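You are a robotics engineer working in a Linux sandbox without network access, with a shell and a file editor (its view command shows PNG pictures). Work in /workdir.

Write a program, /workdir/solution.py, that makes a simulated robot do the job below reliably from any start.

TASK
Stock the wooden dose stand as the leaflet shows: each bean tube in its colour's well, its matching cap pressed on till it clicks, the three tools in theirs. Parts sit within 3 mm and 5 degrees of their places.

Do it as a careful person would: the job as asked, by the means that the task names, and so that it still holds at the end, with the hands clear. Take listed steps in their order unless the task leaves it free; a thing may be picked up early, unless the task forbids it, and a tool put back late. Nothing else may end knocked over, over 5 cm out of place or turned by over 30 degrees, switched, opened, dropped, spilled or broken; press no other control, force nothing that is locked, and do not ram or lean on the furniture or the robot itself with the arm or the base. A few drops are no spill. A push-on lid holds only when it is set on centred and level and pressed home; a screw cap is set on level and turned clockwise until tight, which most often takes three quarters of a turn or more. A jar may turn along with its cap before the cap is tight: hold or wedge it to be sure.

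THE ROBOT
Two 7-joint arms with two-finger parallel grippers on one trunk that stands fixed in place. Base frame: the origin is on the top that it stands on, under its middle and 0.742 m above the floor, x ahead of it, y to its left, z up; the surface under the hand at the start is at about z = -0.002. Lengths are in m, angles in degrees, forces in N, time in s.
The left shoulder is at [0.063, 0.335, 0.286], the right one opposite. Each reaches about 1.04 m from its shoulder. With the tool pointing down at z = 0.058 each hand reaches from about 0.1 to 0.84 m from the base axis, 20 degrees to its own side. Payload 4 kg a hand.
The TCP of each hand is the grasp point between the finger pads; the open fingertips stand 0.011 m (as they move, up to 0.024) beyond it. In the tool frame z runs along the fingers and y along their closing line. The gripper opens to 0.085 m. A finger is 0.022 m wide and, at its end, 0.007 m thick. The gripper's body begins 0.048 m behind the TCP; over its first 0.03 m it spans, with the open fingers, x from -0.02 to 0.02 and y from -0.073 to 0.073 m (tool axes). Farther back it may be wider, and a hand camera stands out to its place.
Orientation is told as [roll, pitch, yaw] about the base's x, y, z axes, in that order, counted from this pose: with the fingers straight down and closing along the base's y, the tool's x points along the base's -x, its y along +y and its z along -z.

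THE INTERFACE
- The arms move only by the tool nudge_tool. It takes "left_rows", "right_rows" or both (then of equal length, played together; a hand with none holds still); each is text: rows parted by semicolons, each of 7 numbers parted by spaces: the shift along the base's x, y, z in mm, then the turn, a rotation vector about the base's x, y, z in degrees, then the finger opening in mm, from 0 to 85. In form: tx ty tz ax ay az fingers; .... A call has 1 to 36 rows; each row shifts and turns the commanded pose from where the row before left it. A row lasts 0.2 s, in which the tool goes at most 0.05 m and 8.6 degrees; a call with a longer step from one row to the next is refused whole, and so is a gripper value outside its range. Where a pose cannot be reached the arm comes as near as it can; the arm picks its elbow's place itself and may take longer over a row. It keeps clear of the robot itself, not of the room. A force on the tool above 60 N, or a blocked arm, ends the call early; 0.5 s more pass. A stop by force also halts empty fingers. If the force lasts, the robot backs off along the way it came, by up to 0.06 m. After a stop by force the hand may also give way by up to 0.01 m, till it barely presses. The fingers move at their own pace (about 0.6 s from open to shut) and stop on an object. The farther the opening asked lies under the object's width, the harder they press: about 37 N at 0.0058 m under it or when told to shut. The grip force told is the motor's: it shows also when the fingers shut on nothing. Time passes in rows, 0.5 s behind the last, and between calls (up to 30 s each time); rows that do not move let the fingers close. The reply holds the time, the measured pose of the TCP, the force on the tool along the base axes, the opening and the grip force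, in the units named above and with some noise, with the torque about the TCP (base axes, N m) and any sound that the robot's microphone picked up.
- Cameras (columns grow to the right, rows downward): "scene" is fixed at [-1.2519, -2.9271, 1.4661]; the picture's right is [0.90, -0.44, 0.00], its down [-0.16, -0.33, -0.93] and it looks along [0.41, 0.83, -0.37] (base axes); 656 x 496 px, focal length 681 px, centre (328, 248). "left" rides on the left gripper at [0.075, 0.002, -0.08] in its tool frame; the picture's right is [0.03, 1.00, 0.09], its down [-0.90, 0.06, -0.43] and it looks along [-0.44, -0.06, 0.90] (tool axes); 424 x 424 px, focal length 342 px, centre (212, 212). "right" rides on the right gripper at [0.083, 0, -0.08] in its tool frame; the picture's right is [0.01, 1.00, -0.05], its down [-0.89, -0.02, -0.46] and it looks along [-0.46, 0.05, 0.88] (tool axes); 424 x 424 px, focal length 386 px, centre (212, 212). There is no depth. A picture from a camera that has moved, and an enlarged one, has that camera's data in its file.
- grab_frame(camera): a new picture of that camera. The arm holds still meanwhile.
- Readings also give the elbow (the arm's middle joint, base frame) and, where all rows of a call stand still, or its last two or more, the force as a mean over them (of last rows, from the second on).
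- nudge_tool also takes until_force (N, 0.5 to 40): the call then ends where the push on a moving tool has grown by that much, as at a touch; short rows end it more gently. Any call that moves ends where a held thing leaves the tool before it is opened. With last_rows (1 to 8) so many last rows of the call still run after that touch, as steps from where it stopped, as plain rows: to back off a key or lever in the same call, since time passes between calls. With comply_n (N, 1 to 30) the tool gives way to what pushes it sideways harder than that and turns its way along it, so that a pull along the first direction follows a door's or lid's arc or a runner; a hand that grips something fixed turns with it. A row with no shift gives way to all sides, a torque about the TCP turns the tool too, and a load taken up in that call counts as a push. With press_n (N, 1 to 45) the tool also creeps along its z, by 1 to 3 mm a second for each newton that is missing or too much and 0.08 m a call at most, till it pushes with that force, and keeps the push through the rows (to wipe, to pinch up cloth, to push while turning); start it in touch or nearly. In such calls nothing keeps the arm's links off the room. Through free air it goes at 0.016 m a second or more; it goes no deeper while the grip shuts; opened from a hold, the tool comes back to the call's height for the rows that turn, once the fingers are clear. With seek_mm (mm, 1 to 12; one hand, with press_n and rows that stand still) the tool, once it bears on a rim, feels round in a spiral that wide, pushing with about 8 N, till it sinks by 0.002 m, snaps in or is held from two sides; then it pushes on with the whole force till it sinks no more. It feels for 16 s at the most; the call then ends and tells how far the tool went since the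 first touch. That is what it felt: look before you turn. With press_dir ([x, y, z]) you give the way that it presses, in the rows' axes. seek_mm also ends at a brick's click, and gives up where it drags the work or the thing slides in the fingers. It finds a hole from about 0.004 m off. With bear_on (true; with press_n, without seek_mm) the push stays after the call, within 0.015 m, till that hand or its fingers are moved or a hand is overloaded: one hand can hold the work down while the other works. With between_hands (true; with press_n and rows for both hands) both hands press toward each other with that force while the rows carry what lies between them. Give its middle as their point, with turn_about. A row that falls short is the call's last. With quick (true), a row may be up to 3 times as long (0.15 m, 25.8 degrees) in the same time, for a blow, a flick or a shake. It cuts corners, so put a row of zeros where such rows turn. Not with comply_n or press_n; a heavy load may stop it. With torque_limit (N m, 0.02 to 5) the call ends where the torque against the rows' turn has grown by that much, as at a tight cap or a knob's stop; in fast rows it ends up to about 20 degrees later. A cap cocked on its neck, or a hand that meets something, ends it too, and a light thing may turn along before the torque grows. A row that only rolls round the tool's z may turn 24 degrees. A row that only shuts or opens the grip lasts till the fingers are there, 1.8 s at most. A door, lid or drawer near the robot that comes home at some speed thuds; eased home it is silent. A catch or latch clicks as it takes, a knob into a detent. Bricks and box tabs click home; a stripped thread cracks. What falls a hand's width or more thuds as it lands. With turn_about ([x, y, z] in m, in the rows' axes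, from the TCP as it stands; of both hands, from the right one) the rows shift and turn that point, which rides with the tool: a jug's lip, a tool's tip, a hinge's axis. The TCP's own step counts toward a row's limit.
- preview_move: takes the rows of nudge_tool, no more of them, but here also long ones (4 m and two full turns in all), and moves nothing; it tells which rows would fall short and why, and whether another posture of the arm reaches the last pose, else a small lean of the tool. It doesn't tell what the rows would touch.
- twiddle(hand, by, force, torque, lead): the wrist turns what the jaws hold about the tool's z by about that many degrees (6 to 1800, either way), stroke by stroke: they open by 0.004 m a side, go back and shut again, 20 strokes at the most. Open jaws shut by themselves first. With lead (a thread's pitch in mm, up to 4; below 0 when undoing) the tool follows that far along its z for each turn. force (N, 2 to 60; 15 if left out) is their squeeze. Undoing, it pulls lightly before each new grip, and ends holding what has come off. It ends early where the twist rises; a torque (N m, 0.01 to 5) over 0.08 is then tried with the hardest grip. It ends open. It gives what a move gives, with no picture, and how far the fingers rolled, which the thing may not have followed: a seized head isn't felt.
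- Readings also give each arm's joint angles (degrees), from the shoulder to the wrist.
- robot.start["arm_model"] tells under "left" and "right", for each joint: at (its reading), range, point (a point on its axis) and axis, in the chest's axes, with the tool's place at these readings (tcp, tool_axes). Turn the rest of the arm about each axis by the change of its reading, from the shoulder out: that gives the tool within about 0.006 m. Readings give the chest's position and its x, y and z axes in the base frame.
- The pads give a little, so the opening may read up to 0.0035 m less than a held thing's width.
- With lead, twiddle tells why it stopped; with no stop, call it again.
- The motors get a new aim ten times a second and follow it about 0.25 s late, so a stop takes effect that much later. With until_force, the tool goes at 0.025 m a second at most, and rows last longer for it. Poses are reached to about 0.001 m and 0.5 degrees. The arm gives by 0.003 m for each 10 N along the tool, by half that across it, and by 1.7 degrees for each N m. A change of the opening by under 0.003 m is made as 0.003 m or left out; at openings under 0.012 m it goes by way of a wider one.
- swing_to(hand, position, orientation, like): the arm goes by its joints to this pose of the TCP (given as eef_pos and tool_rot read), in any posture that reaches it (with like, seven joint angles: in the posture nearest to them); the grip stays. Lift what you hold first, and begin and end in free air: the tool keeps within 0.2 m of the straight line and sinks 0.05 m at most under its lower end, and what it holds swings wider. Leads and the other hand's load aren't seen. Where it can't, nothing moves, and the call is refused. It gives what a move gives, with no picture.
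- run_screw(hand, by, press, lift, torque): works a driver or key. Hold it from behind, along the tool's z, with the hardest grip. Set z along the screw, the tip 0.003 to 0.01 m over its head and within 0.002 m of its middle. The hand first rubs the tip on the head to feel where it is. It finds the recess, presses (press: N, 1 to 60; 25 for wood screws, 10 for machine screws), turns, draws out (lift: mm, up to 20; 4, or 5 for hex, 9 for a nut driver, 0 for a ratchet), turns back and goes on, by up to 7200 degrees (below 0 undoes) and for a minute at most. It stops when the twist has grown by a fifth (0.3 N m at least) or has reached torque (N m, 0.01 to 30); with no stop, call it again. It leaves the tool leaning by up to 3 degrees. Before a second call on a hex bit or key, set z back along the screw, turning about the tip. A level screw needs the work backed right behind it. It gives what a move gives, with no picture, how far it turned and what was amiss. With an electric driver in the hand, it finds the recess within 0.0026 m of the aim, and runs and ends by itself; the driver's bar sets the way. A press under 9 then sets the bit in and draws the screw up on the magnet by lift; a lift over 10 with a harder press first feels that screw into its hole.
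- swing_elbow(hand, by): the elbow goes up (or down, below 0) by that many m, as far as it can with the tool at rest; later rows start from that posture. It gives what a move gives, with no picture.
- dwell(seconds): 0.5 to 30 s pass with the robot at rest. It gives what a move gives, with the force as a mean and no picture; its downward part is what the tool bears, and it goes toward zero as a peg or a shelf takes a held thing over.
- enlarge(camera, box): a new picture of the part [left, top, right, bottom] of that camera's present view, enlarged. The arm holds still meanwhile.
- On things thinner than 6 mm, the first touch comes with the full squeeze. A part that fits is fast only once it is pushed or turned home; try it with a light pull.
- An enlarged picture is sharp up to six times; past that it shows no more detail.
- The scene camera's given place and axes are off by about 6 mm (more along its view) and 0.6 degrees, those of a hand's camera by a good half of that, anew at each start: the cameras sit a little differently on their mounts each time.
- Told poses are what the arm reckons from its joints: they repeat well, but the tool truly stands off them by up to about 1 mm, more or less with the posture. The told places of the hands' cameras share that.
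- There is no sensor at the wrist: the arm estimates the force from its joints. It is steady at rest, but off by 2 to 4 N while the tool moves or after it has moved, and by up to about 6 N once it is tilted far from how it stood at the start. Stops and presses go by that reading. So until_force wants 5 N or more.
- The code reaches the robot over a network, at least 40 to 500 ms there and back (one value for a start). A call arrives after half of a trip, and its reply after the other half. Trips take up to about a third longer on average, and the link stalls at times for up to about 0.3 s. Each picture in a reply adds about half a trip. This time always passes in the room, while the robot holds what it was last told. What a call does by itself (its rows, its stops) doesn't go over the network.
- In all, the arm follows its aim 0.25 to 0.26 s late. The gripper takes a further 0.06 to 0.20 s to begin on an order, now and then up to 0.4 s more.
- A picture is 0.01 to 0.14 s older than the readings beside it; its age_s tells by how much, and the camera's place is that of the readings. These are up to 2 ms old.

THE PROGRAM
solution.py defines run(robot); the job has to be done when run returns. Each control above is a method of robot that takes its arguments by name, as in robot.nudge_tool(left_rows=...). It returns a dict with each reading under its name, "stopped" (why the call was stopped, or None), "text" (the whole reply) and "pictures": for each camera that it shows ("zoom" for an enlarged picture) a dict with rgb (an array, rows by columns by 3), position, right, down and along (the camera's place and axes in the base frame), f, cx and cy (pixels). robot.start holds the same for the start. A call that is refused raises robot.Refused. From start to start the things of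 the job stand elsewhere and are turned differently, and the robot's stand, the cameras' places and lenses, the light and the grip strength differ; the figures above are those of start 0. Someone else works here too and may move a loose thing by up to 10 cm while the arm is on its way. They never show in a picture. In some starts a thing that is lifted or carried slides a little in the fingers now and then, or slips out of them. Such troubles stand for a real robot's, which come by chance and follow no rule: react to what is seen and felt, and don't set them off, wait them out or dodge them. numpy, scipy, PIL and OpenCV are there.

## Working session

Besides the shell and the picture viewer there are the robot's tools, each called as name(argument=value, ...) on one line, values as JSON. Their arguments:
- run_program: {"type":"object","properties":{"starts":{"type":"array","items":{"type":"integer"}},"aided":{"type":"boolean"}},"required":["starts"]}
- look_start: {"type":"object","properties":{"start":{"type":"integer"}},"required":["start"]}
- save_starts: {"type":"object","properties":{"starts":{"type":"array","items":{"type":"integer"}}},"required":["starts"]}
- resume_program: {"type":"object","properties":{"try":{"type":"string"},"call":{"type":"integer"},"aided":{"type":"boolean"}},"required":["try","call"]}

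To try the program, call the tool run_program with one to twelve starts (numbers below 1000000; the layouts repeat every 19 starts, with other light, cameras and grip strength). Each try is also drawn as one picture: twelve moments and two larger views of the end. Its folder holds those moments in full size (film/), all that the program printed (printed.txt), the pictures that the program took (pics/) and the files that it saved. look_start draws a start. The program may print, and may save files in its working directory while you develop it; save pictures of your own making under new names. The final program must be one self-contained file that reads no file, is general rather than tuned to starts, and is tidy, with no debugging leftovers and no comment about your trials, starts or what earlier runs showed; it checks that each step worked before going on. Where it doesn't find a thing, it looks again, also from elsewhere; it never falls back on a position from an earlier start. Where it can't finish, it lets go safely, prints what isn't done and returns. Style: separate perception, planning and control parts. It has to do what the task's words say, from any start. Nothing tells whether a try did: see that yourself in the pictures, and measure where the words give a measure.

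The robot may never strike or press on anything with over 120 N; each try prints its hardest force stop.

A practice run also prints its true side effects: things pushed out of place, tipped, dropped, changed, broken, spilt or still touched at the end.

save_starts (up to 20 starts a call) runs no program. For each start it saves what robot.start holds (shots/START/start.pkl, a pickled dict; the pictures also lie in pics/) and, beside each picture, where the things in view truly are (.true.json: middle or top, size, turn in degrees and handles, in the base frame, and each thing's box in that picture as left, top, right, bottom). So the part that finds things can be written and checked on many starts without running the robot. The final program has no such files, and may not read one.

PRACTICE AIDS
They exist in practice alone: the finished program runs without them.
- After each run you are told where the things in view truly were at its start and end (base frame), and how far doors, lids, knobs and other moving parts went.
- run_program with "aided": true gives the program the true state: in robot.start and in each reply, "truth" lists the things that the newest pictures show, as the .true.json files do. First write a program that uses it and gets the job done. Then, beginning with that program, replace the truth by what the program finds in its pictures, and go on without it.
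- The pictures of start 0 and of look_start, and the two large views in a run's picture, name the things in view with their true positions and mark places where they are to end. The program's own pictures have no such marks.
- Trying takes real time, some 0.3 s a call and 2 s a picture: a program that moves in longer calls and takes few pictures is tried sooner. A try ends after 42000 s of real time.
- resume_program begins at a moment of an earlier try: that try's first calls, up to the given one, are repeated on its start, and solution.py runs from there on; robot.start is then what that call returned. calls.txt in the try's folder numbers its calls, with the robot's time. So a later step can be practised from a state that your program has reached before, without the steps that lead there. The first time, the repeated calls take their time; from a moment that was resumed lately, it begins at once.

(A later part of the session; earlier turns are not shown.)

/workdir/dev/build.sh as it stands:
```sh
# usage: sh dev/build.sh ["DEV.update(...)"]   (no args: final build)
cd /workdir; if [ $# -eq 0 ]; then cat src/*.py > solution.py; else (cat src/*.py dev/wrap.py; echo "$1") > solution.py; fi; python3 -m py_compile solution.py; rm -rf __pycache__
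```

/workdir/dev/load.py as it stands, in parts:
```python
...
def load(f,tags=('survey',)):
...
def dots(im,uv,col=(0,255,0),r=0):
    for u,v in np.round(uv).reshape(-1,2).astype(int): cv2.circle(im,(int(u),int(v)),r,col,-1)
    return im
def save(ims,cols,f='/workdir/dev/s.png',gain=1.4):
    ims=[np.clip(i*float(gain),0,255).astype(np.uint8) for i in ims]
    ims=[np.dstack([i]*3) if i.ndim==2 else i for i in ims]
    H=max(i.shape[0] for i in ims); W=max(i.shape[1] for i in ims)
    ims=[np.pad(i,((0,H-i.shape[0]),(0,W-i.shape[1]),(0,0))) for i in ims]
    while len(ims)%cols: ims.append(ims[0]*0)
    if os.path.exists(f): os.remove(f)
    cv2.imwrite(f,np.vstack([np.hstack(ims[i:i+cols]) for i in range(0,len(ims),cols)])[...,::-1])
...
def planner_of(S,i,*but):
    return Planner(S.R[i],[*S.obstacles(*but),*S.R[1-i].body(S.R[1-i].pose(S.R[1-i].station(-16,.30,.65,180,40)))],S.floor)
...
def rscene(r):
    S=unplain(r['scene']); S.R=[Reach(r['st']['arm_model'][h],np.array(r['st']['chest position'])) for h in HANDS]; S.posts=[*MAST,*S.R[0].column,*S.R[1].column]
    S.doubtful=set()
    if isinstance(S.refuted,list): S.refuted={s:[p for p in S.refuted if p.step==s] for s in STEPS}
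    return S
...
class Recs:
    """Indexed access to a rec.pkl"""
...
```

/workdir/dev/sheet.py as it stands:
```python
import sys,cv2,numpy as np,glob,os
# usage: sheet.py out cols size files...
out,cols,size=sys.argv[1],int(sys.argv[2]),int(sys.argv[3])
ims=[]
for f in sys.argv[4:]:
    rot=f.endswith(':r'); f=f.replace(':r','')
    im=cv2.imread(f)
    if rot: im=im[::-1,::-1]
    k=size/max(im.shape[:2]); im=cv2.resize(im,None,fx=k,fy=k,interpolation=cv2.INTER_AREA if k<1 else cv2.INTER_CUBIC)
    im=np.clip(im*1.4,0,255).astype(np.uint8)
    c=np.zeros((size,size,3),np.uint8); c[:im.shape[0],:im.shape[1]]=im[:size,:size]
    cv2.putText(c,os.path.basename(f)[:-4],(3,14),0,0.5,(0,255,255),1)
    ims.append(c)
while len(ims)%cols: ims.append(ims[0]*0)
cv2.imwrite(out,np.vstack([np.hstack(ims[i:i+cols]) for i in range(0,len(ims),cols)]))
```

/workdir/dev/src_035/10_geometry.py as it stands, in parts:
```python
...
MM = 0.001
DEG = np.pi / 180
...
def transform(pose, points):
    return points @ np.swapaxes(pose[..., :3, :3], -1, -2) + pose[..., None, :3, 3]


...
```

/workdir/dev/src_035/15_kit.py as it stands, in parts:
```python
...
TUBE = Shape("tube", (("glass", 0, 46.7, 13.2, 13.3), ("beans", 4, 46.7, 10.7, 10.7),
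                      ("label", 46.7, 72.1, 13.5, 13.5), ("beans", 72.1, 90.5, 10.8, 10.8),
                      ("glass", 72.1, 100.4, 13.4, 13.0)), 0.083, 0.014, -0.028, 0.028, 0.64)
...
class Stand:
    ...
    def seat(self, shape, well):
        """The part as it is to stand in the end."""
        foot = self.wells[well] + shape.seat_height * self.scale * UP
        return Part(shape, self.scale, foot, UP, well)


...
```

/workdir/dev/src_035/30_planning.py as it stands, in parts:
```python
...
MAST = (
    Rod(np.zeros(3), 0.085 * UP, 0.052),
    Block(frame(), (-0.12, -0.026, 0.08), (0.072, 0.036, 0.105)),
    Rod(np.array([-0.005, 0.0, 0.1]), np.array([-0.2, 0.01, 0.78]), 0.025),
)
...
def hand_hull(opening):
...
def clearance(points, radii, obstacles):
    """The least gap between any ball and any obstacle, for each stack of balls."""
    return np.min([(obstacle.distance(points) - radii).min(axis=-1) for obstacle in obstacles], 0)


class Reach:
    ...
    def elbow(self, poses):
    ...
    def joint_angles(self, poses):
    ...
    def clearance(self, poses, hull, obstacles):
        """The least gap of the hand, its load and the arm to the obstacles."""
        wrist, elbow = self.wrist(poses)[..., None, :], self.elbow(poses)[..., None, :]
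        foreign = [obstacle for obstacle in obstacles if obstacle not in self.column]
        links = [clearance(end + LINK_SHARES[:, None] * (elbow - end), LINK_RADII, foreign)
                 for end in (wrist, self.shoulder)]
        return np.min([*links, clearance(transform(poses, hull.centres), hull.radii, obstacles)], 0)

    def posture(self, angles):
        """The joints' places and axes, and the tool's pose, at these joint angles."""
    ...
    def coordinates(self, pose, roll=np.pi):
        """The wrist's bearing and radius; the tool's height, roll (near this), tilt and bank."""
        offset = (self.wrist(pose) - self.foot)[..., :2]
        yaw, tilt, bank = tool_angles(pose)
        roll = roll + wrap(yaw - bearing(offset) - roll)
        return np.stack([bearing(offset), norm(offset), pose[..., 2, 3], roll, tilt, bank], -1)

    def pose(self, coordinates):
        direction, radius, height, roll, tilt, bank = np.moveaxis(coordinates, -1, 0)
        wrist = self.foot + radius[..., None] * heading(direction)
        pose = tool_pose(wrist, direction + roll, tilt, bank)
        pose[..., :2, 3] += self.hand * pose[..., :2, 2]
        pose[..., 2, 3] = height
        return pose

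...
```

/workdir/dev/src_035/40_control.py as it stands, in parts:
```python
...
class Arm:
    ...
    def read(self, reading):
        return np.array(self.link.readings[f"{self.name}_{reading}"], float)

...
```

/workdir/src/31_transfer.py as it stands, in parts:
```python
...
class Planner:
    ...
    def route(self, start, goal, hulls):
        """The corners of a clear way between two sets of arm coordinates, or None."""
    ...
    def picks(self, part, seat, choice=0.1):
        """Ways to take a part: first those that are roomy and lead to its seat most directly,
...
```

```bash
cd /workdir && cut -c1-260 runs/036_start173/log.txt | head -60; cat dev/wrap.py | head -150
```

```text
explore t=0/0
  swing 0.051 0.006 [30. -2.  3. 93.  0. 89. 63.]
  tour t=34/18
  feel True off [ 0.8  0.  17.7]
  feel True off [-0.2  0.4 18.6]
  SURVEY corner [0.661 0.425] 3.0 leaf 2 hold 1 missing [] doubt [] off {'tube3': 4, 'tube4': 3, 'tube5': 4, 'tube6': 3, 'brush8': 3, 'mister7': 3, 'funnel9': 4}
complete tube0 t=305/209
  approach -> left [-114.    0.    0.] m1.88 o0.000
  DEVTOPPLE tube6@[0.567 0.214 0.044] ax[-0.    0.01  1.  ] [-0.248 -0.969  0.   ]
complete tube1 t=324/224
complete tube2 t=324/224
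complete tube3 t=324/224
complete tube4 t=324/224
complete cap0 t=324/224
complete cap1 t=324/224
complete cap2 t=324/224
complete cap3 t=324/224
complete cap4 t=324/224
complete tube5 t=324/224
complete tube6 t=324/224
  search tube6 t=324/224
    find v23-26 0.45 tube6@[0.394 0.316 0.045] ax[-0. -0.  1.] true-seen [-5.9 20.7  1.2] tilt 0 9s
    examine tube6 v27-30 False 0.33
    find v23-26 0.37 tube6@[0.591 0.152 0.045] ax[-0.  0.  1.] true-seen [-32.   -9.3 -35. ] tilt 90 9s
    tour t=448/329
    find v31-44 0.46 tube6@[ 0.5   -0.023  0.044] ax[ 0.07 -0.13 -0.99] true-seen [-70.  144.6   2.3] tilt 0 14s
    examine tube6 v45-48 False 0.32
    find v31-44 0.41 tube6@[0.288 0.083 0.048] ax[1.   0.07 0.01] true-seen [-134.8    9.3   -1.8] tilt 0 15s
    examine tube6 v49-52 False 0.40
    find v31-44 0.41 tube6@[0.258 0.066 0.049] ax[ 0.1 -1.   0. ] true-seen [-105.    26.    -2.8] tilt 0 14s
    examine tube6 v53-56 False 0.45
    find v31-44 0.40 tube6@[0.39  0.214 0.05 ] ax[0. 0. 1.] true-seen [ 39.7 -92.   -4.4] tilt 0 16s
    find v57-58 0.74 tube6@[0.558 0.141 0.007] ax[-0.28 -0.96  0.  ] true-seen [1.3 1.7 3.3] tilt 90 4s
    examine tube6 v59-63 True 1.04 tube6@[0.558 0.141 0.007] ax[-0.27 -0.96 -0.  ] true-seen [1.1 1.6 2.7] tilt 90
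  fetch tube6 t=845/664
      TEXT ['the left upper arm leant on something, up to 58 N', 'hardest press of base, trunk or arm so far: 54 N', 'stops so far: 1', 'stopped in row 2 (left hand): the arm was blocked; the commanded pose is now the measured one'] F [-1.0, -0.2, -0.7]
white tube: stopped in row 2 (left hand): the arm was blocked; the commanded pose is now the measured one
  examine tube6 v64-66 True 1.08 tube6@[0.558 0.141 0.007] ax[-0.26 -0.97  0.  ] true-seen [1.4 1.8 3. ] tilt 90
  fetch tube6 t=899/712
    approach -> 
  fetch -> False
  drag tube6 t=899/725
    approach -> 
  drag -> False
  make_room tube6 t=899/878
  make_room -> False
white tube: there is no way to take it
  examine tube6 v67-69 True 1.05 tube6@[0.558 0.141 0.007] ax[-0.26 -0.97  0.  ] true-seen [1.4 2.  3. ] tilt 90
  fetch tube6 t=946/910
    approach -> 
  fetch -> False
  drag tube6 t=946/924
    approach -> 
  drag -> False
  make_room tube6 t=946/1113
  make_room -> False
white tube: there is no way to take it
  examine tube6 v70-72 True 1.06 tube6@[0.558 0.141 0.007] ax[-0.26 -0.97  0.  ] true-seen [1.4 2.  3. ] tilt 90
  tour t=1012/1153
  find v73-86 0.47 tube6@[0.258 0.025 0.087] ax[-0.01 -0.01  1.  ] true-seen [-104.6   67.   -41.3] tilt 0 19s


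# ---------------------------------------------------------------- dev wrapper
import sys,pickle,time,os,traceback,resource
DEV=dict(drop=0.0,offset=0.0,steps=None,seed=0)
NAMES={TUBE:'bean tube',CAP:'tube cap',MISTER:'bean mister',BRUSH:'grinder brush',FUNNEL:'dosing funnel'}
def plain(o):
    if isinstance(o,Shape): return ('@shape',o.name)
    if isinstance(o,Cloud): return ('@cloud',o.tree.data.astype('f4'),o.radius)
    if isinstance(o,(Part,Stand,Rod,Block,Palette,Scene,Contact)): return ('@obj',type(o).__name__,plain(vars(o)))
    if isinstance(o,dict): return {plain(k):plain(v) for k,v in o.items()}
    if isinstance(o,(list,tuple,set)): return type(o)(plain(v) for v in o)
    return o
_run=run
def run(robot):
    real=sys.stdout; sys.stdout=open('log.txt','w',buffering=1); np.set_printoptions(suppress=True,linewidth=200,precision=3)
    G=dict(depth=0,n=0,truth=[],tag=[],crew=None,calls=0,drops=0); rec=open('rec.pkl','wb'); T0=time.time(); rng=np.random.default_rng(DEV['seed']+int(1e4*robot.start['left_eef_pos'][0]))
    pickle.dump({k:robot.start[k] for k in ('arm_model','chest position')},rec)
    def say(*a): print('  '*G['depth']+' '.join(str(x) for x in a))
    def desc(p): return f'{p.shape.name}{p.well}@{p.middle.round(3)} ax{p.axis.round(2)}'
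    def err(p):
        c=[t for t in G['truth'] if t['name']==NAMES[p.shape]]
        if not c: return ''
        t=min(c,key=lambda t:norm(np.array(t['centre'])-p.middle)); return f"true-seen {((np.array(t['centre'])-p.middle)/MM).round(1)} tilt {t['tilt']}"
    def show(x):
        if isinstance(x,Part): return desc(x)
        if isinstance(x,Contact): return f'{G["crew"].active.name} {np.round(np.array(tool_angles(x.pose))/DEG)} m{x.merit:.2f} o{x.opening:.3f}'+('' if x.stroke is None else f' stroke {x.stroke}')
        if isinstance(x,tuple) and len(x)==2 and isinstance(x[0],Shape): return f'{x[0].name}{x[1]}'
        if isinstance(x,list) and x and isinstance(x[0],View): return f'v{x[0].n}-{x[-1].n}'
        if isinstance(x,(bool,np.bool_)): return str(x)
        return ''
    def trace(cls,name,before=True):
        f=getattr(cls,name)
        def g(self,*a,**k):
            if before: say(name,*filter(None,map(show,a)),'t=%.0f/%.0f'%(G['crew'].link.readings['time_s'],time.time()-T0))
            G['depth']+=1; G['tag'].append(name)
            try: r=f(self,*a,**k)
            finally: G['depth']-=1; G['tag'].pop()
            if not before or r is False: say(name,'->',show(r))
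            return r
        setattr(cls,name,g)
    def patch(cls,name):
        def deco(g):
            f=getattr(cls,name); setattr(cls,name,lambda self,*a,**k:g(f,self,*a,**k))
        return deco
    @patch(Crew,'__init__')
    def _(f,self,r): f(self,r); G['crew']=self
    @patch(Crew,'explore')
    def _(f,self):
        f(self); S=self.scene; self.arms[0].look(); E={}
        for s,p in S.parts.items(): E[s]=min([norm(np.array(t['centre'])-p.middle) for t in G['all'] if t['name']==NAMES[p.shape]],default=9)
        say('SURVEY corner',S.corner[:2,3],'%.1f'%(bearing(S.corner[:3,0])/DEG),'leaf',len(S.leaflets),'hold',len(S.holder),'missing',[show(s) for s in STEPS if s not in S.parts],'doubt',[show(s) for s in S.doubtful],'off',{show(s):round(e/MM) for s,e in E.items() if e>2.5*MM})
    @patch(Link,'call')
    def _(f,self,c,**k):
        r=f(self,c,**k); G['calls']+=1
        if c=='enlarge': G['truth']=r.get('truth',[]); G.setdefault('all',[]).extend(G['truth'] if 'explore' in G['tag'] else []); G['pic']=r['pictures']['zoom']
        elif 'heard' in r['text'] or 'seek_mm' in k or r['stopped'] and 'as was asked' not in r['stopped']:
            say('TEXT',[l[:250] for l in r['text'].split('\n') if not l.startswith(('left','right','chest','time_s'))],'F',r[G['crew'].active.name+'_contact_force'])
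        return r
    @patch(Arm,'look')
    def _(f,self):
        if time.time()-T0>DEV.get('limit',3000): raise KeyboardInterrupt('dev limit')
        v=f(self); v.n=G['n']; G['n']+=1; p=dict(G['pic']); p['rgb']=cv2.imencode('.png',p['rgb'])[1]
        pickle.dump(dict(n=v.n,pic=p,hand=self.name,mount=self.mount,err=self.camera_error,width=self.width,pose=self.pose,truth=G['truth'],tag='/'.join(G['tag']),step=plain(G.get('step')),scene=plain(G['crew'].scene),load=plain(self.load)),rec); rec.flush()
        return v
    @patch(Scene,'fitted')
    def _(f,self,*a,**k): r=f(self,*a,**k); G['score']=r[0]; return r
    @patch(Scene,'follow')
    def _(f,self,step,views):
        p=self.parts[step]; r=f(self,step,views); q=self.parts.get(step,p)
        if len(views)==1 or not r: say('follow',show(step),show(views),r,'%.2f'%G['score'],'moved',((q.middle-p.middle)/MM).round(1),err(q),'' if q.axis[2]>0.99 else q.axis)
        return r
    @patch(Scene,'find')
    def _(f,self,step,views,*a):
        t=time.time(); s,p=f(self,step,views,*a)
        G['fs']=s
        if 'quiet' in G['tag']: pass
        elif 'explore' not in G['tag'] or s<0.8 or p.axis[2]<0.99: say('find',show(views),'%.2f'%s,desc(p),err(p),'%.0fs'%(time.time()-t))
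        return s,p
    @patch(Scene,'examine')
    def _(f,self,step,views):
        G['tag'].append('quiet'); r=f(self,step,views); G['tag'].pop(); p=self.parts.get(step)
        say('examine',show(step),show(views),r,'%.2f'%G.get('fs',0),*((desc(p),err(p)) if p else ())); return r
    @patch(Job,'sight')
    def _(f,self,arm,on_rim):
        load=arm.load; f(self,arm,on_rim); r=arm.load; q=r.moved(arm.pose); A=turned(tool_angles(arm.pose)[0]); d=(q.foot-load.moved(arm.pose).foot)@A/MM
        say('sight v%d'%(G['n']-1),'' if norm(d)<0.1 else f'{"SLID" if norm(d)>1.4 else "adj"} {d.round(1)} {angle_between(r.axis,load.axis)/DEG:.1f}deg',err(q),'foot-seat',((q.foot-self.scene.stand.seat(*r.step).foot)@A/MM).round(1))
    @patch(Scene,'follow_stand')
    def _(f,self,views,*a,**k):
        w=self.stand.wells; r=f(self,views,*a,**k); d=norm(self.stand.wells-w).max()/MM
        if not r or d>1.2: say('stand',show(views),r,'moved %.1f'%d)
        return r
    @patch(Arm,'seek')
    def _(f,self):
        p=self.pose; f(self); say('SEEK went',((self.pose[:3,3]-p[:3,3])@p[:3,:3]/MM).round(1))
    @patch(Arm,'feel')
    def _(f,self,goal,*a):
        if G['tag'][-1]=='insert' and DEV['offset'] and not a:
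            o=DEV['offset']*rng.uniform(0.3,1)*heading(rng.uniform(0,7)); say('OFFSET',(o@goal[:3,:3]/MM).round(1)); self.slide(shifted(self.aim,o)); goal=shifted(goal,o)
        r=f(self,goal,*a)
        if r or not a: say('feel',r,'off',((self.pose[:3,3]-goal[:3,3])/MM).round(1))
        return r
    @patch(Arm,'travel')
    def _(f,self,corners):
        if self.load and G['drop'] and G['tag'][-2]=='insert':
            G['drop']=False; G['drops']+=1; P=self.reach.sweep(corners,0.6); k=rng.integers(1,len(P)+1); a=max(k-6,0)
            if a: self.follow(P[:a])
            rows=[r.split() for r in self.rows(P[a:k]).split(';')]
            for r in rows[-3:]: r[-1]='%.1f'%(self.width/MM+14)
            self.link.call('nudge_tool',**{self.name+'_rows':';'.join(' '.join(r) for r in rows)}); self.aim=self.pose
            say('DEVDROP',desc(self.load.moved(self.pose))); self.load=None; self.opening=self.width; raise Setback('dev drop')
        f(self,corners); d=norm(self.read('elbow')-self.reach.elbow(self.pose))
        if d>0.026: say('drift %.3f'%d)
    LEG=open('legs.pkl','wb')
    @patch(Arm,'follow')
    def _(f,self,poses,**k):
        q=self.read('joint angles'); r=f(self,poses,**k)
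        if len(poses) and norm(self.read('elbow')-self.reach.elbow(self.pose))>0.028: pickle.dump((self.name,q,np.array(poses),self.read('joint angles'),self.read('elbow'),'/'.join(G['tag'])),LEG); LEG.flush()
        return r
    @patch(Arm,'raise_elbow')
    def _(f,self):
        d=norm(self.read('elbow')-self.reach.elbow(self.pose)); f(self); e=norm(self.read('elbow')-self.reach.elbow(self.pose)); G['swings']=G.get('swings',0)+1
        if d>0.04 or e>0.02: say('swing %.3f %.3f'%(d,e),self.read('joint angles').round())
    @patch(Job,'complete')
    def _(f,self,step):
        if DEV.pop('knock',0): DEV['steps']=[*DEV['steps'],knock(self)]
        G['step']=step; G['drop']=rng.random()<DEV['drop']
        if DEV['steps'] and STEPS.index(step) not in DEV['steps']: self.done.add(step); return True
        for k in range(DEV.get('repeat',0)*(step[0] is not CAP)):
            if f(self,step):
                try:
                    self.fetch(step)
                    if k%2==0: self.deliver(False)
                except Setback as e: say('dev',e)
                G['drop']=rng.random()<DEV['drop']
        for k in range(DEV.get('topple',{}).get(STEPS.index(step),0)):
            home=G.setdefault(('home',step),self.scene.parts[step].foot if step in self.scene.parts else None)
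            if k and not f(self,step): break
            try: topple(self,step,home)
            except Setback as e: say('dev',e)
        return f(self,step)
    def knock(self):
        # stands the nearest tube beside the leaflet's left end and pushes it over toward it
        S=self.scene; L=S.leaflets[0]; arm=self.crew.arms[0]; spot=transform(L.pose,np.array([[0,L.high[1]+rng.uniform(0.04,0.07),rng.uniform(0.1,0.22)]]))[0]; spot[2]=S.floor
        step=min([s for s in S.parts if s[0] is TUBE],key=lambda s:norm(S.parts[s].foot-spot)); G['drop']=False; p=S.parts[step]
        way=unit((transform(L.pose,np.array([[0,L.high[1]-0.05,rng.uniform(0.14,0.24)]]))[0]-p.foot)*(1,1,0))
        P=self.crew.planner(arm); Q=self.crew.planner(arm,step); ways=[]
        for tilt in TILTS:
            poses=tool_pose(p.at(0.085)-0.04*way,YAWS,tilt)@frame(position=(0,0,-finger_reach(0)))
            for c in P.rate(poses,0.0,0.04):
```

View /workdir/runs/036_start173/film.png

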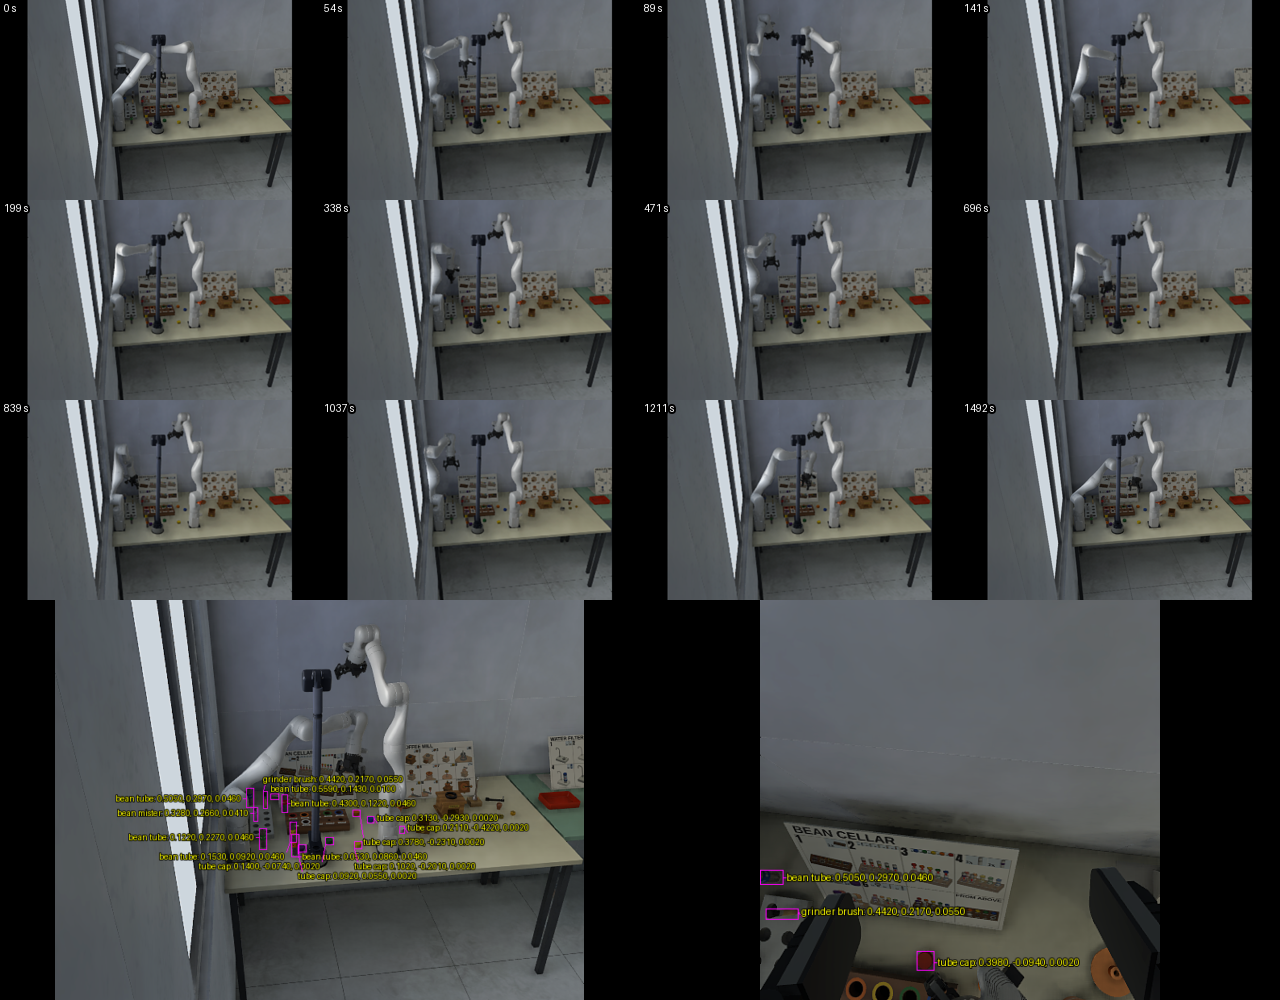

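```bash
cd /workdir && cat src/22_room.py | sed -n 1,101p; sed -n 25,120p dev/load.py | cut -c1-260; cat dev/room.py; grep -n "blocked" runs/036_start173/calls.txt | head; ls runs/036_start173
```

```text
LEAFLET_LEAN = 30 * DEG
LEAFLET_ASPECT = 0.73
LEAFLET_THICKNESS = 0.01
HOLDER_SIZE = np.array([0.268, 0.103, 0.023])
HOLDER_DEPTH = 0.017
# From the table's far left corner: the far wall, and the left one by, under and behind its window.
WALLS = (((0.008, -2, -1), (1, 1, 2)), ((-0.5, 0.008, -1), (1, 1, 2)),
         ((-2, 0.008, -1), (1, 1, 0.42)), ((-2, 0.06, -1), (1, 1, 2)))
ROOM_YAWS = np.arange(-20, 20.1, 0.5) * DEG


def shared_support(views, points, tangent):
    """How well the views that show each point agree on an edge through it."""
    shown = np.array([view.shows(points) for view in views])
    support = np.array([view.edge_support(points, tangent) for view in views])
    return (support * shown).sum(axis=0) / (shown.sum(axis=0) + 0.5)


class EdgeMap:
    """The edges on a level plane that run roughly along the base's x, or along its y."""

    STEP = 0.002
    AREA = ((-0.1, 1.0), (-0.7, 0.8))

    def __init__(self, views, height):
        self.grid = level_grid(self.AREA, self.STEP, height)
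        self.xs, self.ys = self.grid[:, 0, 0], self.grid[0, :, 1]
        self.support = np.dstack([shared_support(views, self.grid, tangent)
                                  for tangent in np.eye(3)[:2]]).astype(np.float32)

    def turned(self, yaw):
        """Both maps over the axes of a frame that is turned by the yaw."""
        cells = (self.grid @ turned(yaw).T - self.grid[0, 0]) / self.STEP
        return np.moveaxis(sample(self.support, cells[..., 1::-1]), -1, 0)


def within(values, low, high):
    return (values >= low) & (values <= high)


def find_corner(edges):
    """The frame at the table's far left corner, along whose two edges the walls stand."""
    found = []
    for yaw in ROOM_YAWS:
        along_x, along_y = edges.turned(yaw)
        left = along_x[within(edges.xs, 0.12, 0.66)].mean(axis=0) * (edges.ys > 0.35)
        y = edges.ys[left.argmax()]
        far = along_y[:, within(edges.ys, y - 0.2, y)].mean(axis=1) * (edges.xs > 0.62)
        found.append((2 * left.max() + far.max(), yaw, edges.xs[far.argmax()], y))
    _, yaw, x, y = max(found)
    return frame(turned(yaw)) @ frame(position=(x, y, edges.grid[0, 0, 2]))


def find_leaflet(views, edges, stand):
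    """The card that leans behind the stand: first the line of its foot, then its two sides."""
    found = []
    for yaw in ROOM_YAWS:
        x, y, _ = stand.pose[:3, 3] @ turned(yaw)
        runs = ndimage.uniform_filter1d(edges.turned(yaw)[1], int(0.38 / edges.STEP), axis=1)
        foot = runs[:, within(edges.ys, y - 0.2, y + 0.2)].max(axis=1)
        foot *= within(edges.xs, x + 0.09, x + 0.3)
        found.append((foot.max(), yaw, edges.xs[foot.argmax()]))
    _, yaw, x = max(found)
    card = frame(turned(yaw)) @ frame(turned(0, LEAFLET_LEAN), (x, 0, stand.table_height))
    face = transform(card, lattice([0.0], edges.ys, np.linspace(0.01, 0.25, 40)))
    sides = shared_support(views, face, card[:3, 2]).reshape(len(edges.ys), -1).mean(axis=1)
    pairs = (sides + sides[:, None]) * within(edges.ys - edges.ys[:, None], 0.36, 0.48)
    right, left = edges.ys[list(np.unravel_index(pairs.argmax(), pairs.shape))]
    return Block(card, (0, right, 0), (LEAFLET_THICKNESS, left, LEAFLET_ASPECT * (left - right)))


def find_next_leaflet(views, leaflet):
    """Another job's card in line with the leaflet, by its left side; a list of one, or of none."""
    ys = leaflet.low[1] - np.arange(0.08, 0.4, 2 * MM)
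    face = lattice(np.arange(-10, 11, 2) * MM, ys, np.linspace(0.005, 0.15, 16))
    sides = shared_support(views, transform(leaflet.pose, face), leaflet.pose[:3, 2])
    sides = sides.reshape(-1, len(ys), 16).mean(axis=2).max(axis=0)
    return [Block(leaflet.pose, (-0.01, left - 0.45, 0), (0.01 + LEAFLET_THICKNESS, left, 0.33))
            for left in ys[sides > max(0.8 * sides.max(), 0.35)][:1]]


def find_holder(views, stand):
    """The grey block in which the tools wait; a list of one, or of none."""
    size = HOLDER_SIZE * stand.scale
    edges = EdgeMap(views, stand.table_height + size[2])
    length, width = np.round(size[:2] / 2 / edges.STEP).astype(int)
    best, holder = 0.3, []
    for yaw in ROOM_YAWS[::2]:
        along_x, along_y = (blur(support, 1) for support in edges.turned(yaw))
        sides = ndimage.uniform_filter1d(along_x, 2 * length, axis=0)
        ends = ndimage.uniform_filter1d(along_y, 2 * width, axis=1)
        match = sum(np.roll(sides, way * width, 1) + np.roll(ends, way * length, 0)
                    for way in (-1, 1)) / 4
        match *= stand.block.distance(edges.grid @ turned(yaw).T) > size[1] / 3
        if match.max() > best:
            best = match.max()
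            pose = frame(turned(yaw)) @ frame(position=edges.grid.reshape(-1, 3)[match.argmax()])
            holder = [Block(pose, size * (-0.5, -0.5, -1), size * (0.5, 0.5, 0))]
    return holder


    return np.nan_to_num(overlay(views,lattice(xs,ys,[z]).reshape(len(xs),len(ys),3)))
def mpx(p,step=0.002): return np.stack([(0.7-p[...,1])/step,(0.9-p[...,0])/step],-1)
def dots(im,uv,col=(0,255,0),r=0):
    for u,v in np.round(uv).reshape(-1,2).astype(int): cv2.circle(im,(int(u),int(v)),r,col,-1)
    return im
def save(ims,cols,f='/workdir/dev/s.png',gain=1.4):
    ims=[np.clip(i*float(gain),0,255).astype(np.uint8) for i in ims]
    ims=[np.dstack([i]*3) if i.ndim==2 else i for i in ims]
    H=max(i.shape[0] for i in ims); W=max(i.shape[1] for i in ims)
    ims=[np.pad(i,((0,H-i.shape[0]),(0,W-i.shape[1]),(0,0))) for i in ims]
    while len(ims)%cols: ims.append(ims[0]*0)
    if os.path.exists(f): os.remove(f)
    cv2.imwrite(f,np.vstack([np.hstack(ims[i:i+cols]) for i in range(0,len(ims),cols)])[...,::-1])
LITE=sorted(glob.glob('/workdir/dev/data/*.pkl'))
def lite(f,tags=('survey','park')):
    d=pickle.load(open(f if '/' in f else f'/workdir/dev/data/{f}.pkl','rb')); d['stand']=Stand(*d['stand'])
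    return d,[view_of(d,v) for v in d['views'] if v.get('tag','survey') in tags]
SH={s.name:s for s in NAMES}
def tpart(d,t):
    sh=[s for s in NAMES if NAMES[s]==t['name']][0]
    return Part(sh,d['stand'].scale,np.r_[t['centre'][:2],(t['foot_top_z'][0]+t['centre'][2]-t['size'][2]/2+t['foot_top_z'][1]-t['size'][2])/3],UP)
def target(d,v):
    sh=SH[v.rec['tag'].split()[0][:-1]]; c=[t for t in v.rec['truth'] if t['name']==NAMES[sh]]
    if not c: return None,None
    t=min(c,key=lambda t:norm(np.array(t['centre'][:2])-v.rec['pose'][:2,3])); return tpart(d,t),t
def crop(v,p,size=500,half=None,draw=True,others=()):
    c=v.project(p.middle); h=half or 0.6*np.ptp(v.project(part_hull(p).centres),axis=0).max(); k=size/2/h
    M=np.array([[k,0,size/2-k*c[0]],[0,k,size/2-k*c[1]]]); im=cv2.warpAffine(v.rgb,M,(size,size),flags=cv2.INTER_CUBIC)
    im*=150/np.percentile(im,90)
    for q,col in zip(([p] if draw else [])+list(others),((0,255,0),(255,0,0),(0,0,255))):
        P=facing(q,v.eye); pts,_=outline(q.shape,(v.eye-q.foot)@P[:3,:3]/q.scale,160); dots(im,v.project(transform(P,pts*q.scale))*k+M[:,2],col,1 if size>300 else 0)
    return im
def true_parts(d,V,pal,T=None):
    parts={}
    for sh in NAMES:
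        P=[tpart(d,t) for t in (T or d['truth']) if t['name']==NAMES[sh]]
        P=[p for i,p in enumerate(P) if all(norm(p.foot-q.foot)>0.005 for q in P[:i])]
        if sh in (TUBE,CAP):
            G=Part(sh,P[0].scale,np.array([p.foot for p in P]),np.tile(UP,(len(P),1))); C=[]
            for w in range(7):
                s,n=np.sum([evidence(v,G,[pal.likeness(v,m,w) for m in sh.cues],G.foot[:,2]) for v in V],0); C.append(-(s/(n+1e-6))[-1]*(0.3 if w==6 else 1))
            for w,i in zip(*linear_sum_assignment(np.array(C))): P[i].well=w; parts[sh,w]=P[i]
        elif P: w={MISTER:7,BRUSH:8,FUNNEL:9}[sh]; P[0].well=w; parts[sh,w]=P[0]
    return parts
def scene_of(d,V):
    R=[Reach(d['start']['arm_model'][h],np.array(d['start']['chest position'])) for h in HANDS]
    S=Scene([v for v in V if v.eye[2]>0.4],d['stand'],[*MAST,*R[0].column,*R[1].column]); S.holder=find_holder([v for v in V if v.eye[2]>0.4],S.stand); S.R=R
    return S
TP=pickle.load(open('/workdir/dev/true.pkl','rb'))
def fill(S,f):
    S.parts={(SH[k[0]],k[1]):Part(SH[k[0]],S.stand.scale,p,UP,k[1]) for k,p in TP[f if '/' in f else f'/workdir/dev/data/{f}.pkl'].items()}
import traceback
def _hook(t,e,tb): print(' < '.join(f'{os.path.basename(x.filename)}:{x.lineno}' for x in traceback.extract_tb(tb)[::-1][:6]),repr(e)[:300])
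sys.excepthook=_hook
def cached(name):
    S=pickle.load(open(f'/workdir/dev/cache/{name}.pkl','rb'))
    S.parts={(SH[k[0].name],k[1]):replace(p,shape=SH[k[0].name]) for k,p in S.parts.items()}; S.refuted={s:[] for s in STEPS}; S.doubtful=set()
    return S
def planner_of(S,i,*but):
    return Planner(S.R[i],[*S.obstacles(*but),*S.R[1-i].body(S.R[1-i].pose(S.R[1-i].station(-16,.30,.65,180,40)))],S.floor)
def unplain(o):
    if isinstance(o,tuple) and o and isinstance(o[0],str) and o[0][:1]=='@':
        if o[0]=='@shape': return SH[o[1]]
        if o[0]=='@cloud': return Cloud(o[1].astype(float),o[2])
        x=object.__new__(globals()[o[1]]); vars(x).update(unplain(o[2])); return x
    if isinstance(o,dict): return {unplain(k):unplain(v) for k,v in o.items()}
    if isinstance(o,(list,tuple,set)): return type(o)(unplain(v) for v in o)
    return o
def recs(name):
    f=open(name if '/' in name else glob.glob(f'/workdir/runs/{name}/rec.pkl')[0],'rb'); st=pickle.load(f); R=[]
    while 1:
        try: R.append(pickle.load(f)); R[-1]['st']=st
        except Exception: return R
def rview(r):
    v=View({**r['pic'],'rgb':cv2.imdecode(r['pic']['rgb'],1)},r['hand'],r['mount'],r['width']); v.pose=v.told@r['err']; v.rec=r; return v
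def rscene(r):
    S=unplain(r['scene']); S.R=[Reach(r['st']['arm_model'][h],np.array(r['st']['chest position'])) for h in HANDS]; S.posts=[*MAST,*S.R[0].column,*S.R[1].column]
    S.doubtful=set()
    if isinstance(S.refuted,list): S.refuted={s:[p for p in S.refuted if p.step==s] for s in STEPS}
    return S
def rtrue(r,p):
    c=[t for t in r['truth'] if t['name']==NAMES[p.shape]]
    return min(c,key=lambda t:norm(np.array(t['centre'])-p.middle)) if c else None
class Recs:
    """Indexed access to a rec.pkl"""
    def __init__(s,name):
        p=glob.glob(f"/workdir/runs/{name.replace('_','*start')}/rec.pkl")[0]; s.f=open(p,'rb'); s.st=pickle.load(s.f)
        if not os.path.exists(p+'.idx'):
            I=[]
            while 1:
                o=s.f.tell()
                try: r=pickle.load(s.f)
                except Exception: break
                I.append((o,r['tag'],r['step']))
            pickle.dump(I,open(p+'.idx','wb'))
        s.I=pickle.load(open(p+'.idx','rb'))
exec(open('/workdir/dev/load.py').read())
out={}
for f in LITE:
    d,V=lite(f); far=[v for v in V if v.eye[2]>0.4]; s=d['stand']; e=EdgeMap(far,s.table_height); l=find_leaflet(far,e,s); h=find_holder(far,s)
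    out[f]=(find_corner(e),(l.pose,l.low,l.high),(h.pose,h.low,h.high))
pickle.dump(out,open('/workdir/dev/room.pkl','wb'))
calls.txt
film
film.png
legs.pkl
log.txt
pics
printed.txt
rec.pkl
solution.py
```

```bash
cd /workdir && awk '{ if ($0 ~ / 8[4-8][0-9]\.[0-9]/) print }' runs/036_start173/calls.txt | cut -c1-200 | head -50; head -5 runs/036_start173/calls.txt | cut -c1-200; cat > /tmp/t15.py <<'EOF'
exec(open('/workdir/dev/load.py').read())
R=Recs('036_173'); st=(TUBE,6)
S=rscene(R[64]); p=S.parts[st]; P=planner_of(S,0,st); r=P.reach
pk=P.picks(p,S.stand.seat(*st)); print(len(pk))
P2=planner_of(S,0)
for k in pk:
    c=P2.route(r.coordinates(R[63]['pose']),r.coordinates(k.above),[hand_hull(round(k.opening,3))])
    for x in c:
        T=r.pose(x); e=r.elbow(T); print((x/[DEG,1,1,DEG,DEG,DEG]).round(3),'elbow',e.round(3),'in corner frame',((e-S.corner[:3,3])@S.corner[:3,:3]).round(3),[round(r.clearance(T,hand_hull(0.04),[w,MAST[0]])/MM) for w in S.walls],(r.joint_angles(T)/DEG).round())
print('shoulder',((r.shoulder-S.corner[:3,3])@S.corner[:3,:3]).round(3))
f=open('/workdir/runs/036_start173/legs.pkl','rb')
while 1:
    try: n,q,poses,q2,e,tag=pickle.load(f)
    except Exception: break
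    print(n,tag,len(poses),q2,e,(e-r.elbow(poses[-1])).round(3))
EOF
python3 /tmp/t15.py
```

```text
429 841.5 s nudge_tool
430 842.8 s swing_to
431 844.1 s nudge_tool
432 845.2 s nudge_tool
433 845.6 s enlarge
434 865.6 s nudge_tool
435 866.9 s swing_to
436 868.6 s nudge_tool
437 870.0 s swing_to
438 871.7 s nudge_tool
439 873.0 s swing_to
440 874.5 s nudge_tool
441 875.8 s swing_to
442 878.1 s nudge_tool
443 880.1 s nudge_tool
444 881.7 s swing_to
445 883.2 s nudge_tool
446 884.6 s swing_to
447 885.9 s nudge_tool
448 887.6 s nudge_tool
449 888.6 s nudge_tool
450 889.1 s enlarge
1 2.0 s nudge_tool
2 5.5 s nudge_tool
3 8.0 s nudge_tool
4 9.7 s swing_to
5 11.5 s nudge_tool
2
[-15.164   0.425   0.156 339.085 -12.1     0.098] elbow [0.24  0.281 0.663] in corner frame [-0.428 -0.122  0.671] [113, 30, 32, 82] [  15.   26.    0.  104.   -7.   38. -154.]
[-11.214   0.468   0.235 271.001  -6.144   0.02 ] elbow [0.235 0.295 0.667] in corner frame [-0.431 -0.108  0.674] [92, 16, 29, 68] [ 11.  25.   0.  88.  -7.  67. -88.]
[ -2.676   0.544   0.079 254.75  -21.546   0.016] elbow [0.367 0.316 0.574] in corner frame [-0.299 -0.094  0.581] [10, 2, 27, 54] [  3.  47.   0.  84. -25.  57. -60.]
[ -2.676   0.544   0.073 257.225 -24.      0.   ] elbow [0.372 0.315 0.568] in corner frame [-0.294 -0.094  0.576] [10, 2, 27, 54] [  3.  48.   0.  85. -28.  56. -59.]
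[-15.164   0.425   0.156 339.085 -12.1     0.098] elbow [0.24  0.281 0.663] in corner frame [-0.428 -0.122  0.671] [113, 30, 32, 82] [  15.   26.    0.  104.   -7.   38. -154.]
[-11.214   0.468   0.235 271.001  -6.144   0.02 ] elbow [0.235 0.295 0.667] in corner frame [-0.431 -0.108  0.674] [92, 16, 29, 68] [ 11.  25.   0.  88.  -7.  67. -88.]
[ -2.676   0.544   0.079 254.75  -21.546   0.016] elbow [0.367 0.316 0.574] in corner frame [-0.299 -0.094  0.581] [10, 2, 27, 54] [  3.  47.   0.  84. -25.  57. -60.]
[ -2.676   0.544   0.073 257.225 -24.      0.   ] elbow [0.372 0.315 0.568] in corner frame [-0.294 -0.094  0.576] [10, 2, 27, 54] [  3.  48.   0.  85. -28.  56. -59.]
shoulder [-0.605 -0.064  0.293]
left explore 3 [  77.9   35.7  124.    95.4  -30.   104.5 -136.5] [0.127 0.089 0.624] [ 0.086 -0.243 -0.082]
left explore 35 [147.1   6.1 130.6  94.7  -4.8  89.1  73.8] [0.0271 0.29   0.704 ] [-0.02  -0.047 -0.003]
right explore 5 [ 68.4  17.8  19.6 119.   -9.1  44.7 -42.9] [ 0.1129 -0.2112  0.686 ] [-0.037 -0.372  0.025]
right explore 14 [ 64.6  26.6  15.5 123.9 -14.4  31.3 -38. ] [ 0.1472 -0.1609  0.6609] [-0.024 -0.283  0.026]
right explore 21 [ 63.1  29.7  13.7 125.  -16.   27.1 -36.5] [ 0.16   -0.1459  0.6509] [-0.024 -0.244  0.036]
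right explore 1 [ 63.1  29.6  13.6 125.  -16.   27.1 -36.5] [ 0.16   -0.1459  0.6509] [-0.019 -0.255  0.027]
```

```bash
cd /workdir && cat > solution.py <<'EOF'
def run(robot):
    s=robot.start
    print({k:s[k] for k in s if k.startswith('left')}, s['stopped'])
    robot.grab_frame(camera='scene')
    robot.enlarge(camera='scene',box=[150,100,350,300])
    robot.grab_frame(camera='right')
    raise SystemExit('probe only')
EOF
```

```text
(no output)
```

resume_program(try="036_start173", call=442, aided=true)

```text
start 173: the program crashed; ended at 880 s after 3 calls; force stops 0; side effects: none; picture: runs/037_start173/film.png
truly, at the start (base frame, m): bean tube middle [0.43, 0.122, 0.046], turned -8.0 degrees; bean tube middle [0.053, 0.086, 0.046], turned -25.0 degrees; bean tube middle [0.153, 0.092, 0.046], turned 88.0 degrees; bean tube middle [0.122, 0.227, 0.046], turned -143.0 degrees; bean tube middle [0.505, 0.297, 0.046], turned -70.0 degrees; bean tube middle [0.388, 0.337, 0.046], turned -166.0 degrees; bean tube middle [0.568, 0.213, 0.046], turned 18.0 degrees; bean mister middle [0.328, 0.266, 0.041], turned -74.0 degrees; grinder brush middle [0.442, 0.217, 0.055], turned -168.0 degrees; tube cap middle [0.398, -0.094, 0.002], turned 56.0 degrees; tube cap middle [0.378, -0.231, 0.002], turned 84.0 degrees; tube cap middle [0.102, -0.201, 0.002], turned -97.0 degrees; tube cap middle [0.14, -0.074, 0.002], turned -82.0 degrees; tube cap middle [0.313, -0.293, 0.002], turned 35.0 degrees; tube cap middle [0.092, 0.055, 0.002], turned -76.0 degrees; tube cap middle [0.211, -0.422, 0.002], turned 72.0 degrees
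truly, at the end (base frame, m): bean tube middle [0.43, 0.122, 0.046], turned -8.0 degrees; bean tube middle [0.053, 0.086, 0.046], turned -25.0 degrees; bean tube middle [0.153, 0.092, 0.046], turned 88.0 degrees; bean tube middle [0.122, 0.227, 0.046], turned -143.0 degrees; bean tube middle [0.505, 0.297, 0.046], turned -70.0 degrees; bean tube middle [0.388, 0.337, 0.046], turned -166.0 degrees; bean tube middle [0.559, 0.143, 0.01], turned -15.0 degrees; bean mister middle [0.328, 0.266, 0.041], turned -74.0 degrees; grinder brush middle [0.442, 0.217, 0.055], turned -168.0 degrees; dosing funnel middle [0.172, 0.312, 0.018], turned 178.0 degrees; tube cap middle [0.398, -0.094, 0.002], turned 56.0 degrees; tube cap middle [0.378, -0.231, 0.002], turned 84.0 degrees; tube cap middle [0.102, -0.201, 0.002], turned -97.0 degrees; tube cap middle [0.14, -0.074, 0.002], turned -82.0 degrees; tube cap middle [0.313, -0.293, 0.002], turned 35.0 degrees; tube cap middle [0.092, 0.055, 0.002], turned -76.0 degrees
{'left_eef_pos': [0.5662, 0.191, 0.0905], 'left_tool_rot': [0.0, -20.8, -108.5], 'left_contact_force': [-1.0, -0.2, -0.7], 'left_ft_torque': [-0.04, -0.13, 0.1], 'left_width': 0.0464, 'left_grip_force': 0.0, 'left_joint angles': [5.1, 45.5, 2.7, 84.3, -25.9, 58.8, -59.4], 'left_elbow': [0.359, 0.3089, 0.5809], "left joints allow a turn about the tool's z of": [300.0, -140.0]} stopped in row 2 (left hand): the arm was blocked; the commanded pose is now the measured one
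probe only
```

```bash
cd /workdir && sh dev/build.sh; ls runs/037_start173/pics | tail -8; python3 dev/sheet.py dev/s.png 2 850 $(ls runs/037_start173/pics/*.png | tail -2)
```

```text
496_scene.json
496_scene.png
497_zoom.json
497_zoom.png
498_right.json
498_right.png
```

View /workdir/dev/s.png

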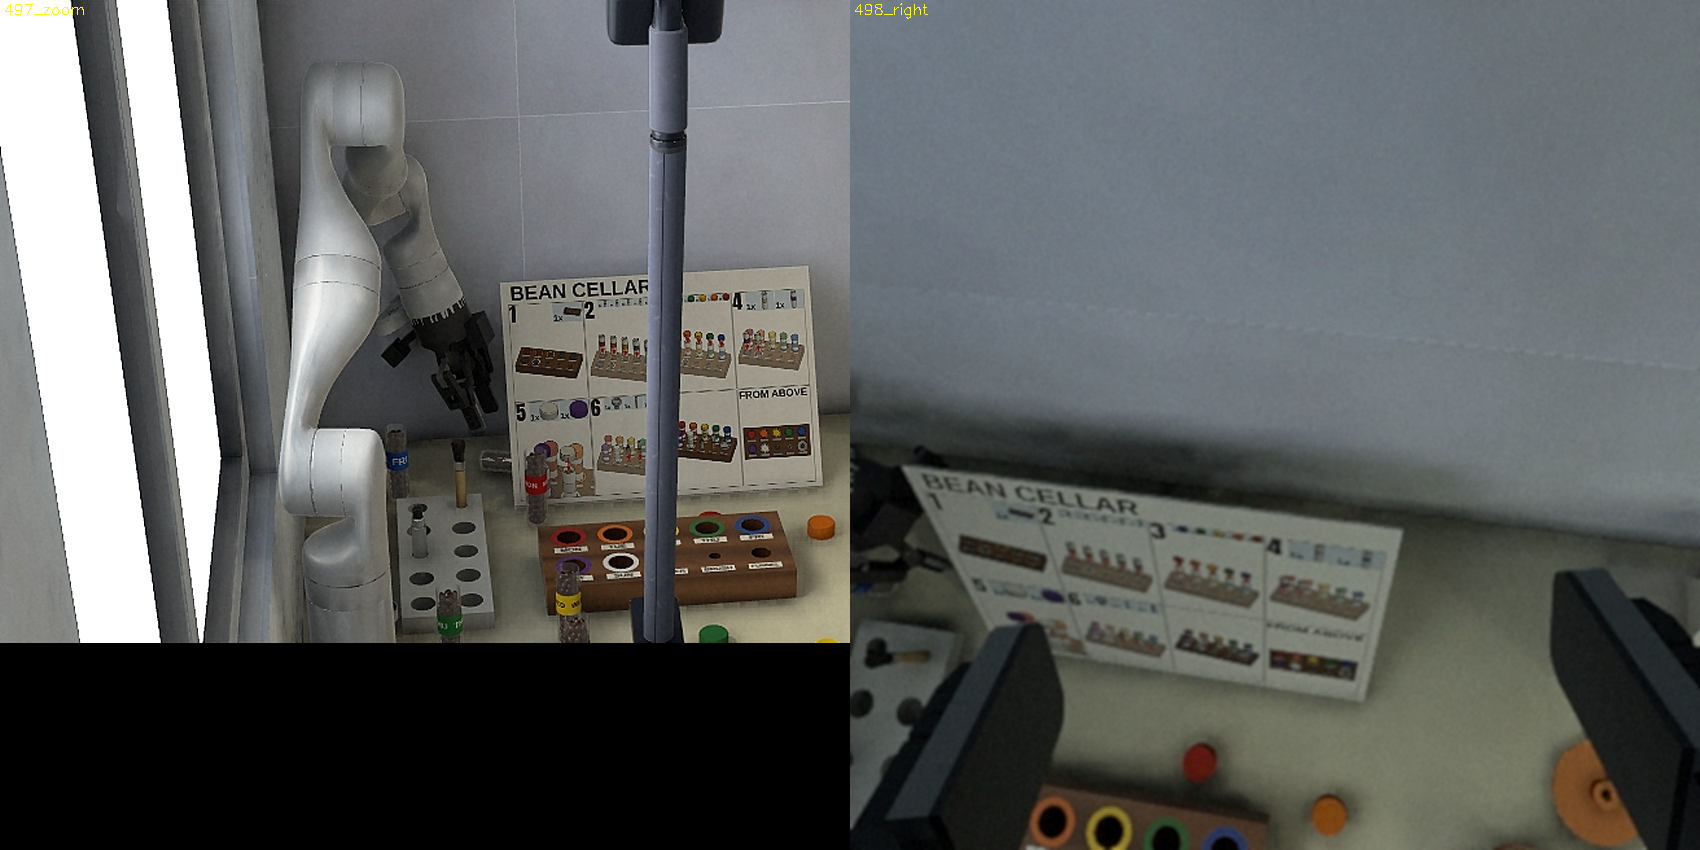

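```bash
cd /workdir; cat runs/037_start173/pics/497_zoom.json; cat > /tmp/t16.py <<'EOF'
exec(open('/workdir/dev/load.py').read())
import json
R=Recs('036_173'); S=rscene(R[64]); r=S.R[0]
ims=[]
for n,k in (('497_zoom',1.5),('496_scene',1.5)):
    J=json.load(open(f'/workdir/runs/037_start173/pics/{n}.json')); im=cv2.imread(f'/workdir/runs/037_start173/pics/{n}.png')[...,::-1]
    im=cv2.resize(im,None,fx=k,fy=k,interpolation=cv2.INTER_CUBIC).astype(float)
    def pr(P):
        d=P-J['position']; z=d@J['along']; return np.stack([J['cx']+J['f']*(d@J['right'])/z,J['cy']+J['f']*(d@J['down'])/z],-1)*k
    line=lambda a,b:transform(S.corner,np.linspace(a,b,60))
    dots(im,pr(line((-0.5,.008,0),(-0.5,.008,1))),(255,0,0),1); dots(im,pr(line((.008,.008,0),(.008,.008,1))),(0,255,0),1)
    dots(im,pr(line((-0.8,0,0),(0,0,0))),(0,0,255),1); dots(im,pr(line((0,-1,0),(0,0,0))),(0,0,255),1); dots(im,pr(line((-1.5,.008,.3),(-0.5,.008,.3))),(255,255,0),1)
    pts,ax,T=r.posture(np.array([5.1,45.5,2.7,84.3,-25.9,58.8,-59.4])*DEG); dots(im,pr(np.vstack([pts,T[:3,3]])),(255,0,255),3)
    ims.append(im)
print(((pts-S.corner[:3,3])@S.corner[:3,:3]).round(3))
save(ims,2,gain=1.2)
EOF
python3 /tmp/t16.py
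```

```text
{"position": [-1.9427, 0.1356, 1.4085], "right": [-0.086, -0.9963, 0.0], "down": [-0.494, 0.0426, -0.8684], "along": [0.8652, -0.0747, -0.4958], "f": 1689.8, "cx": 521.4, "cy": 367.0, "age_s": 0.019}[[-0.605 -0.064  0.165]
 [-0.604 -0.058  0.293]
 [-0.454 -0.073  0.441]
 [-0.307 -0.101  0.588]
 [-0.148 -0.12   0.454]
 [-0.066 -0.126  0.387]
 [-0.088 -0.182  0.23 ]]
```

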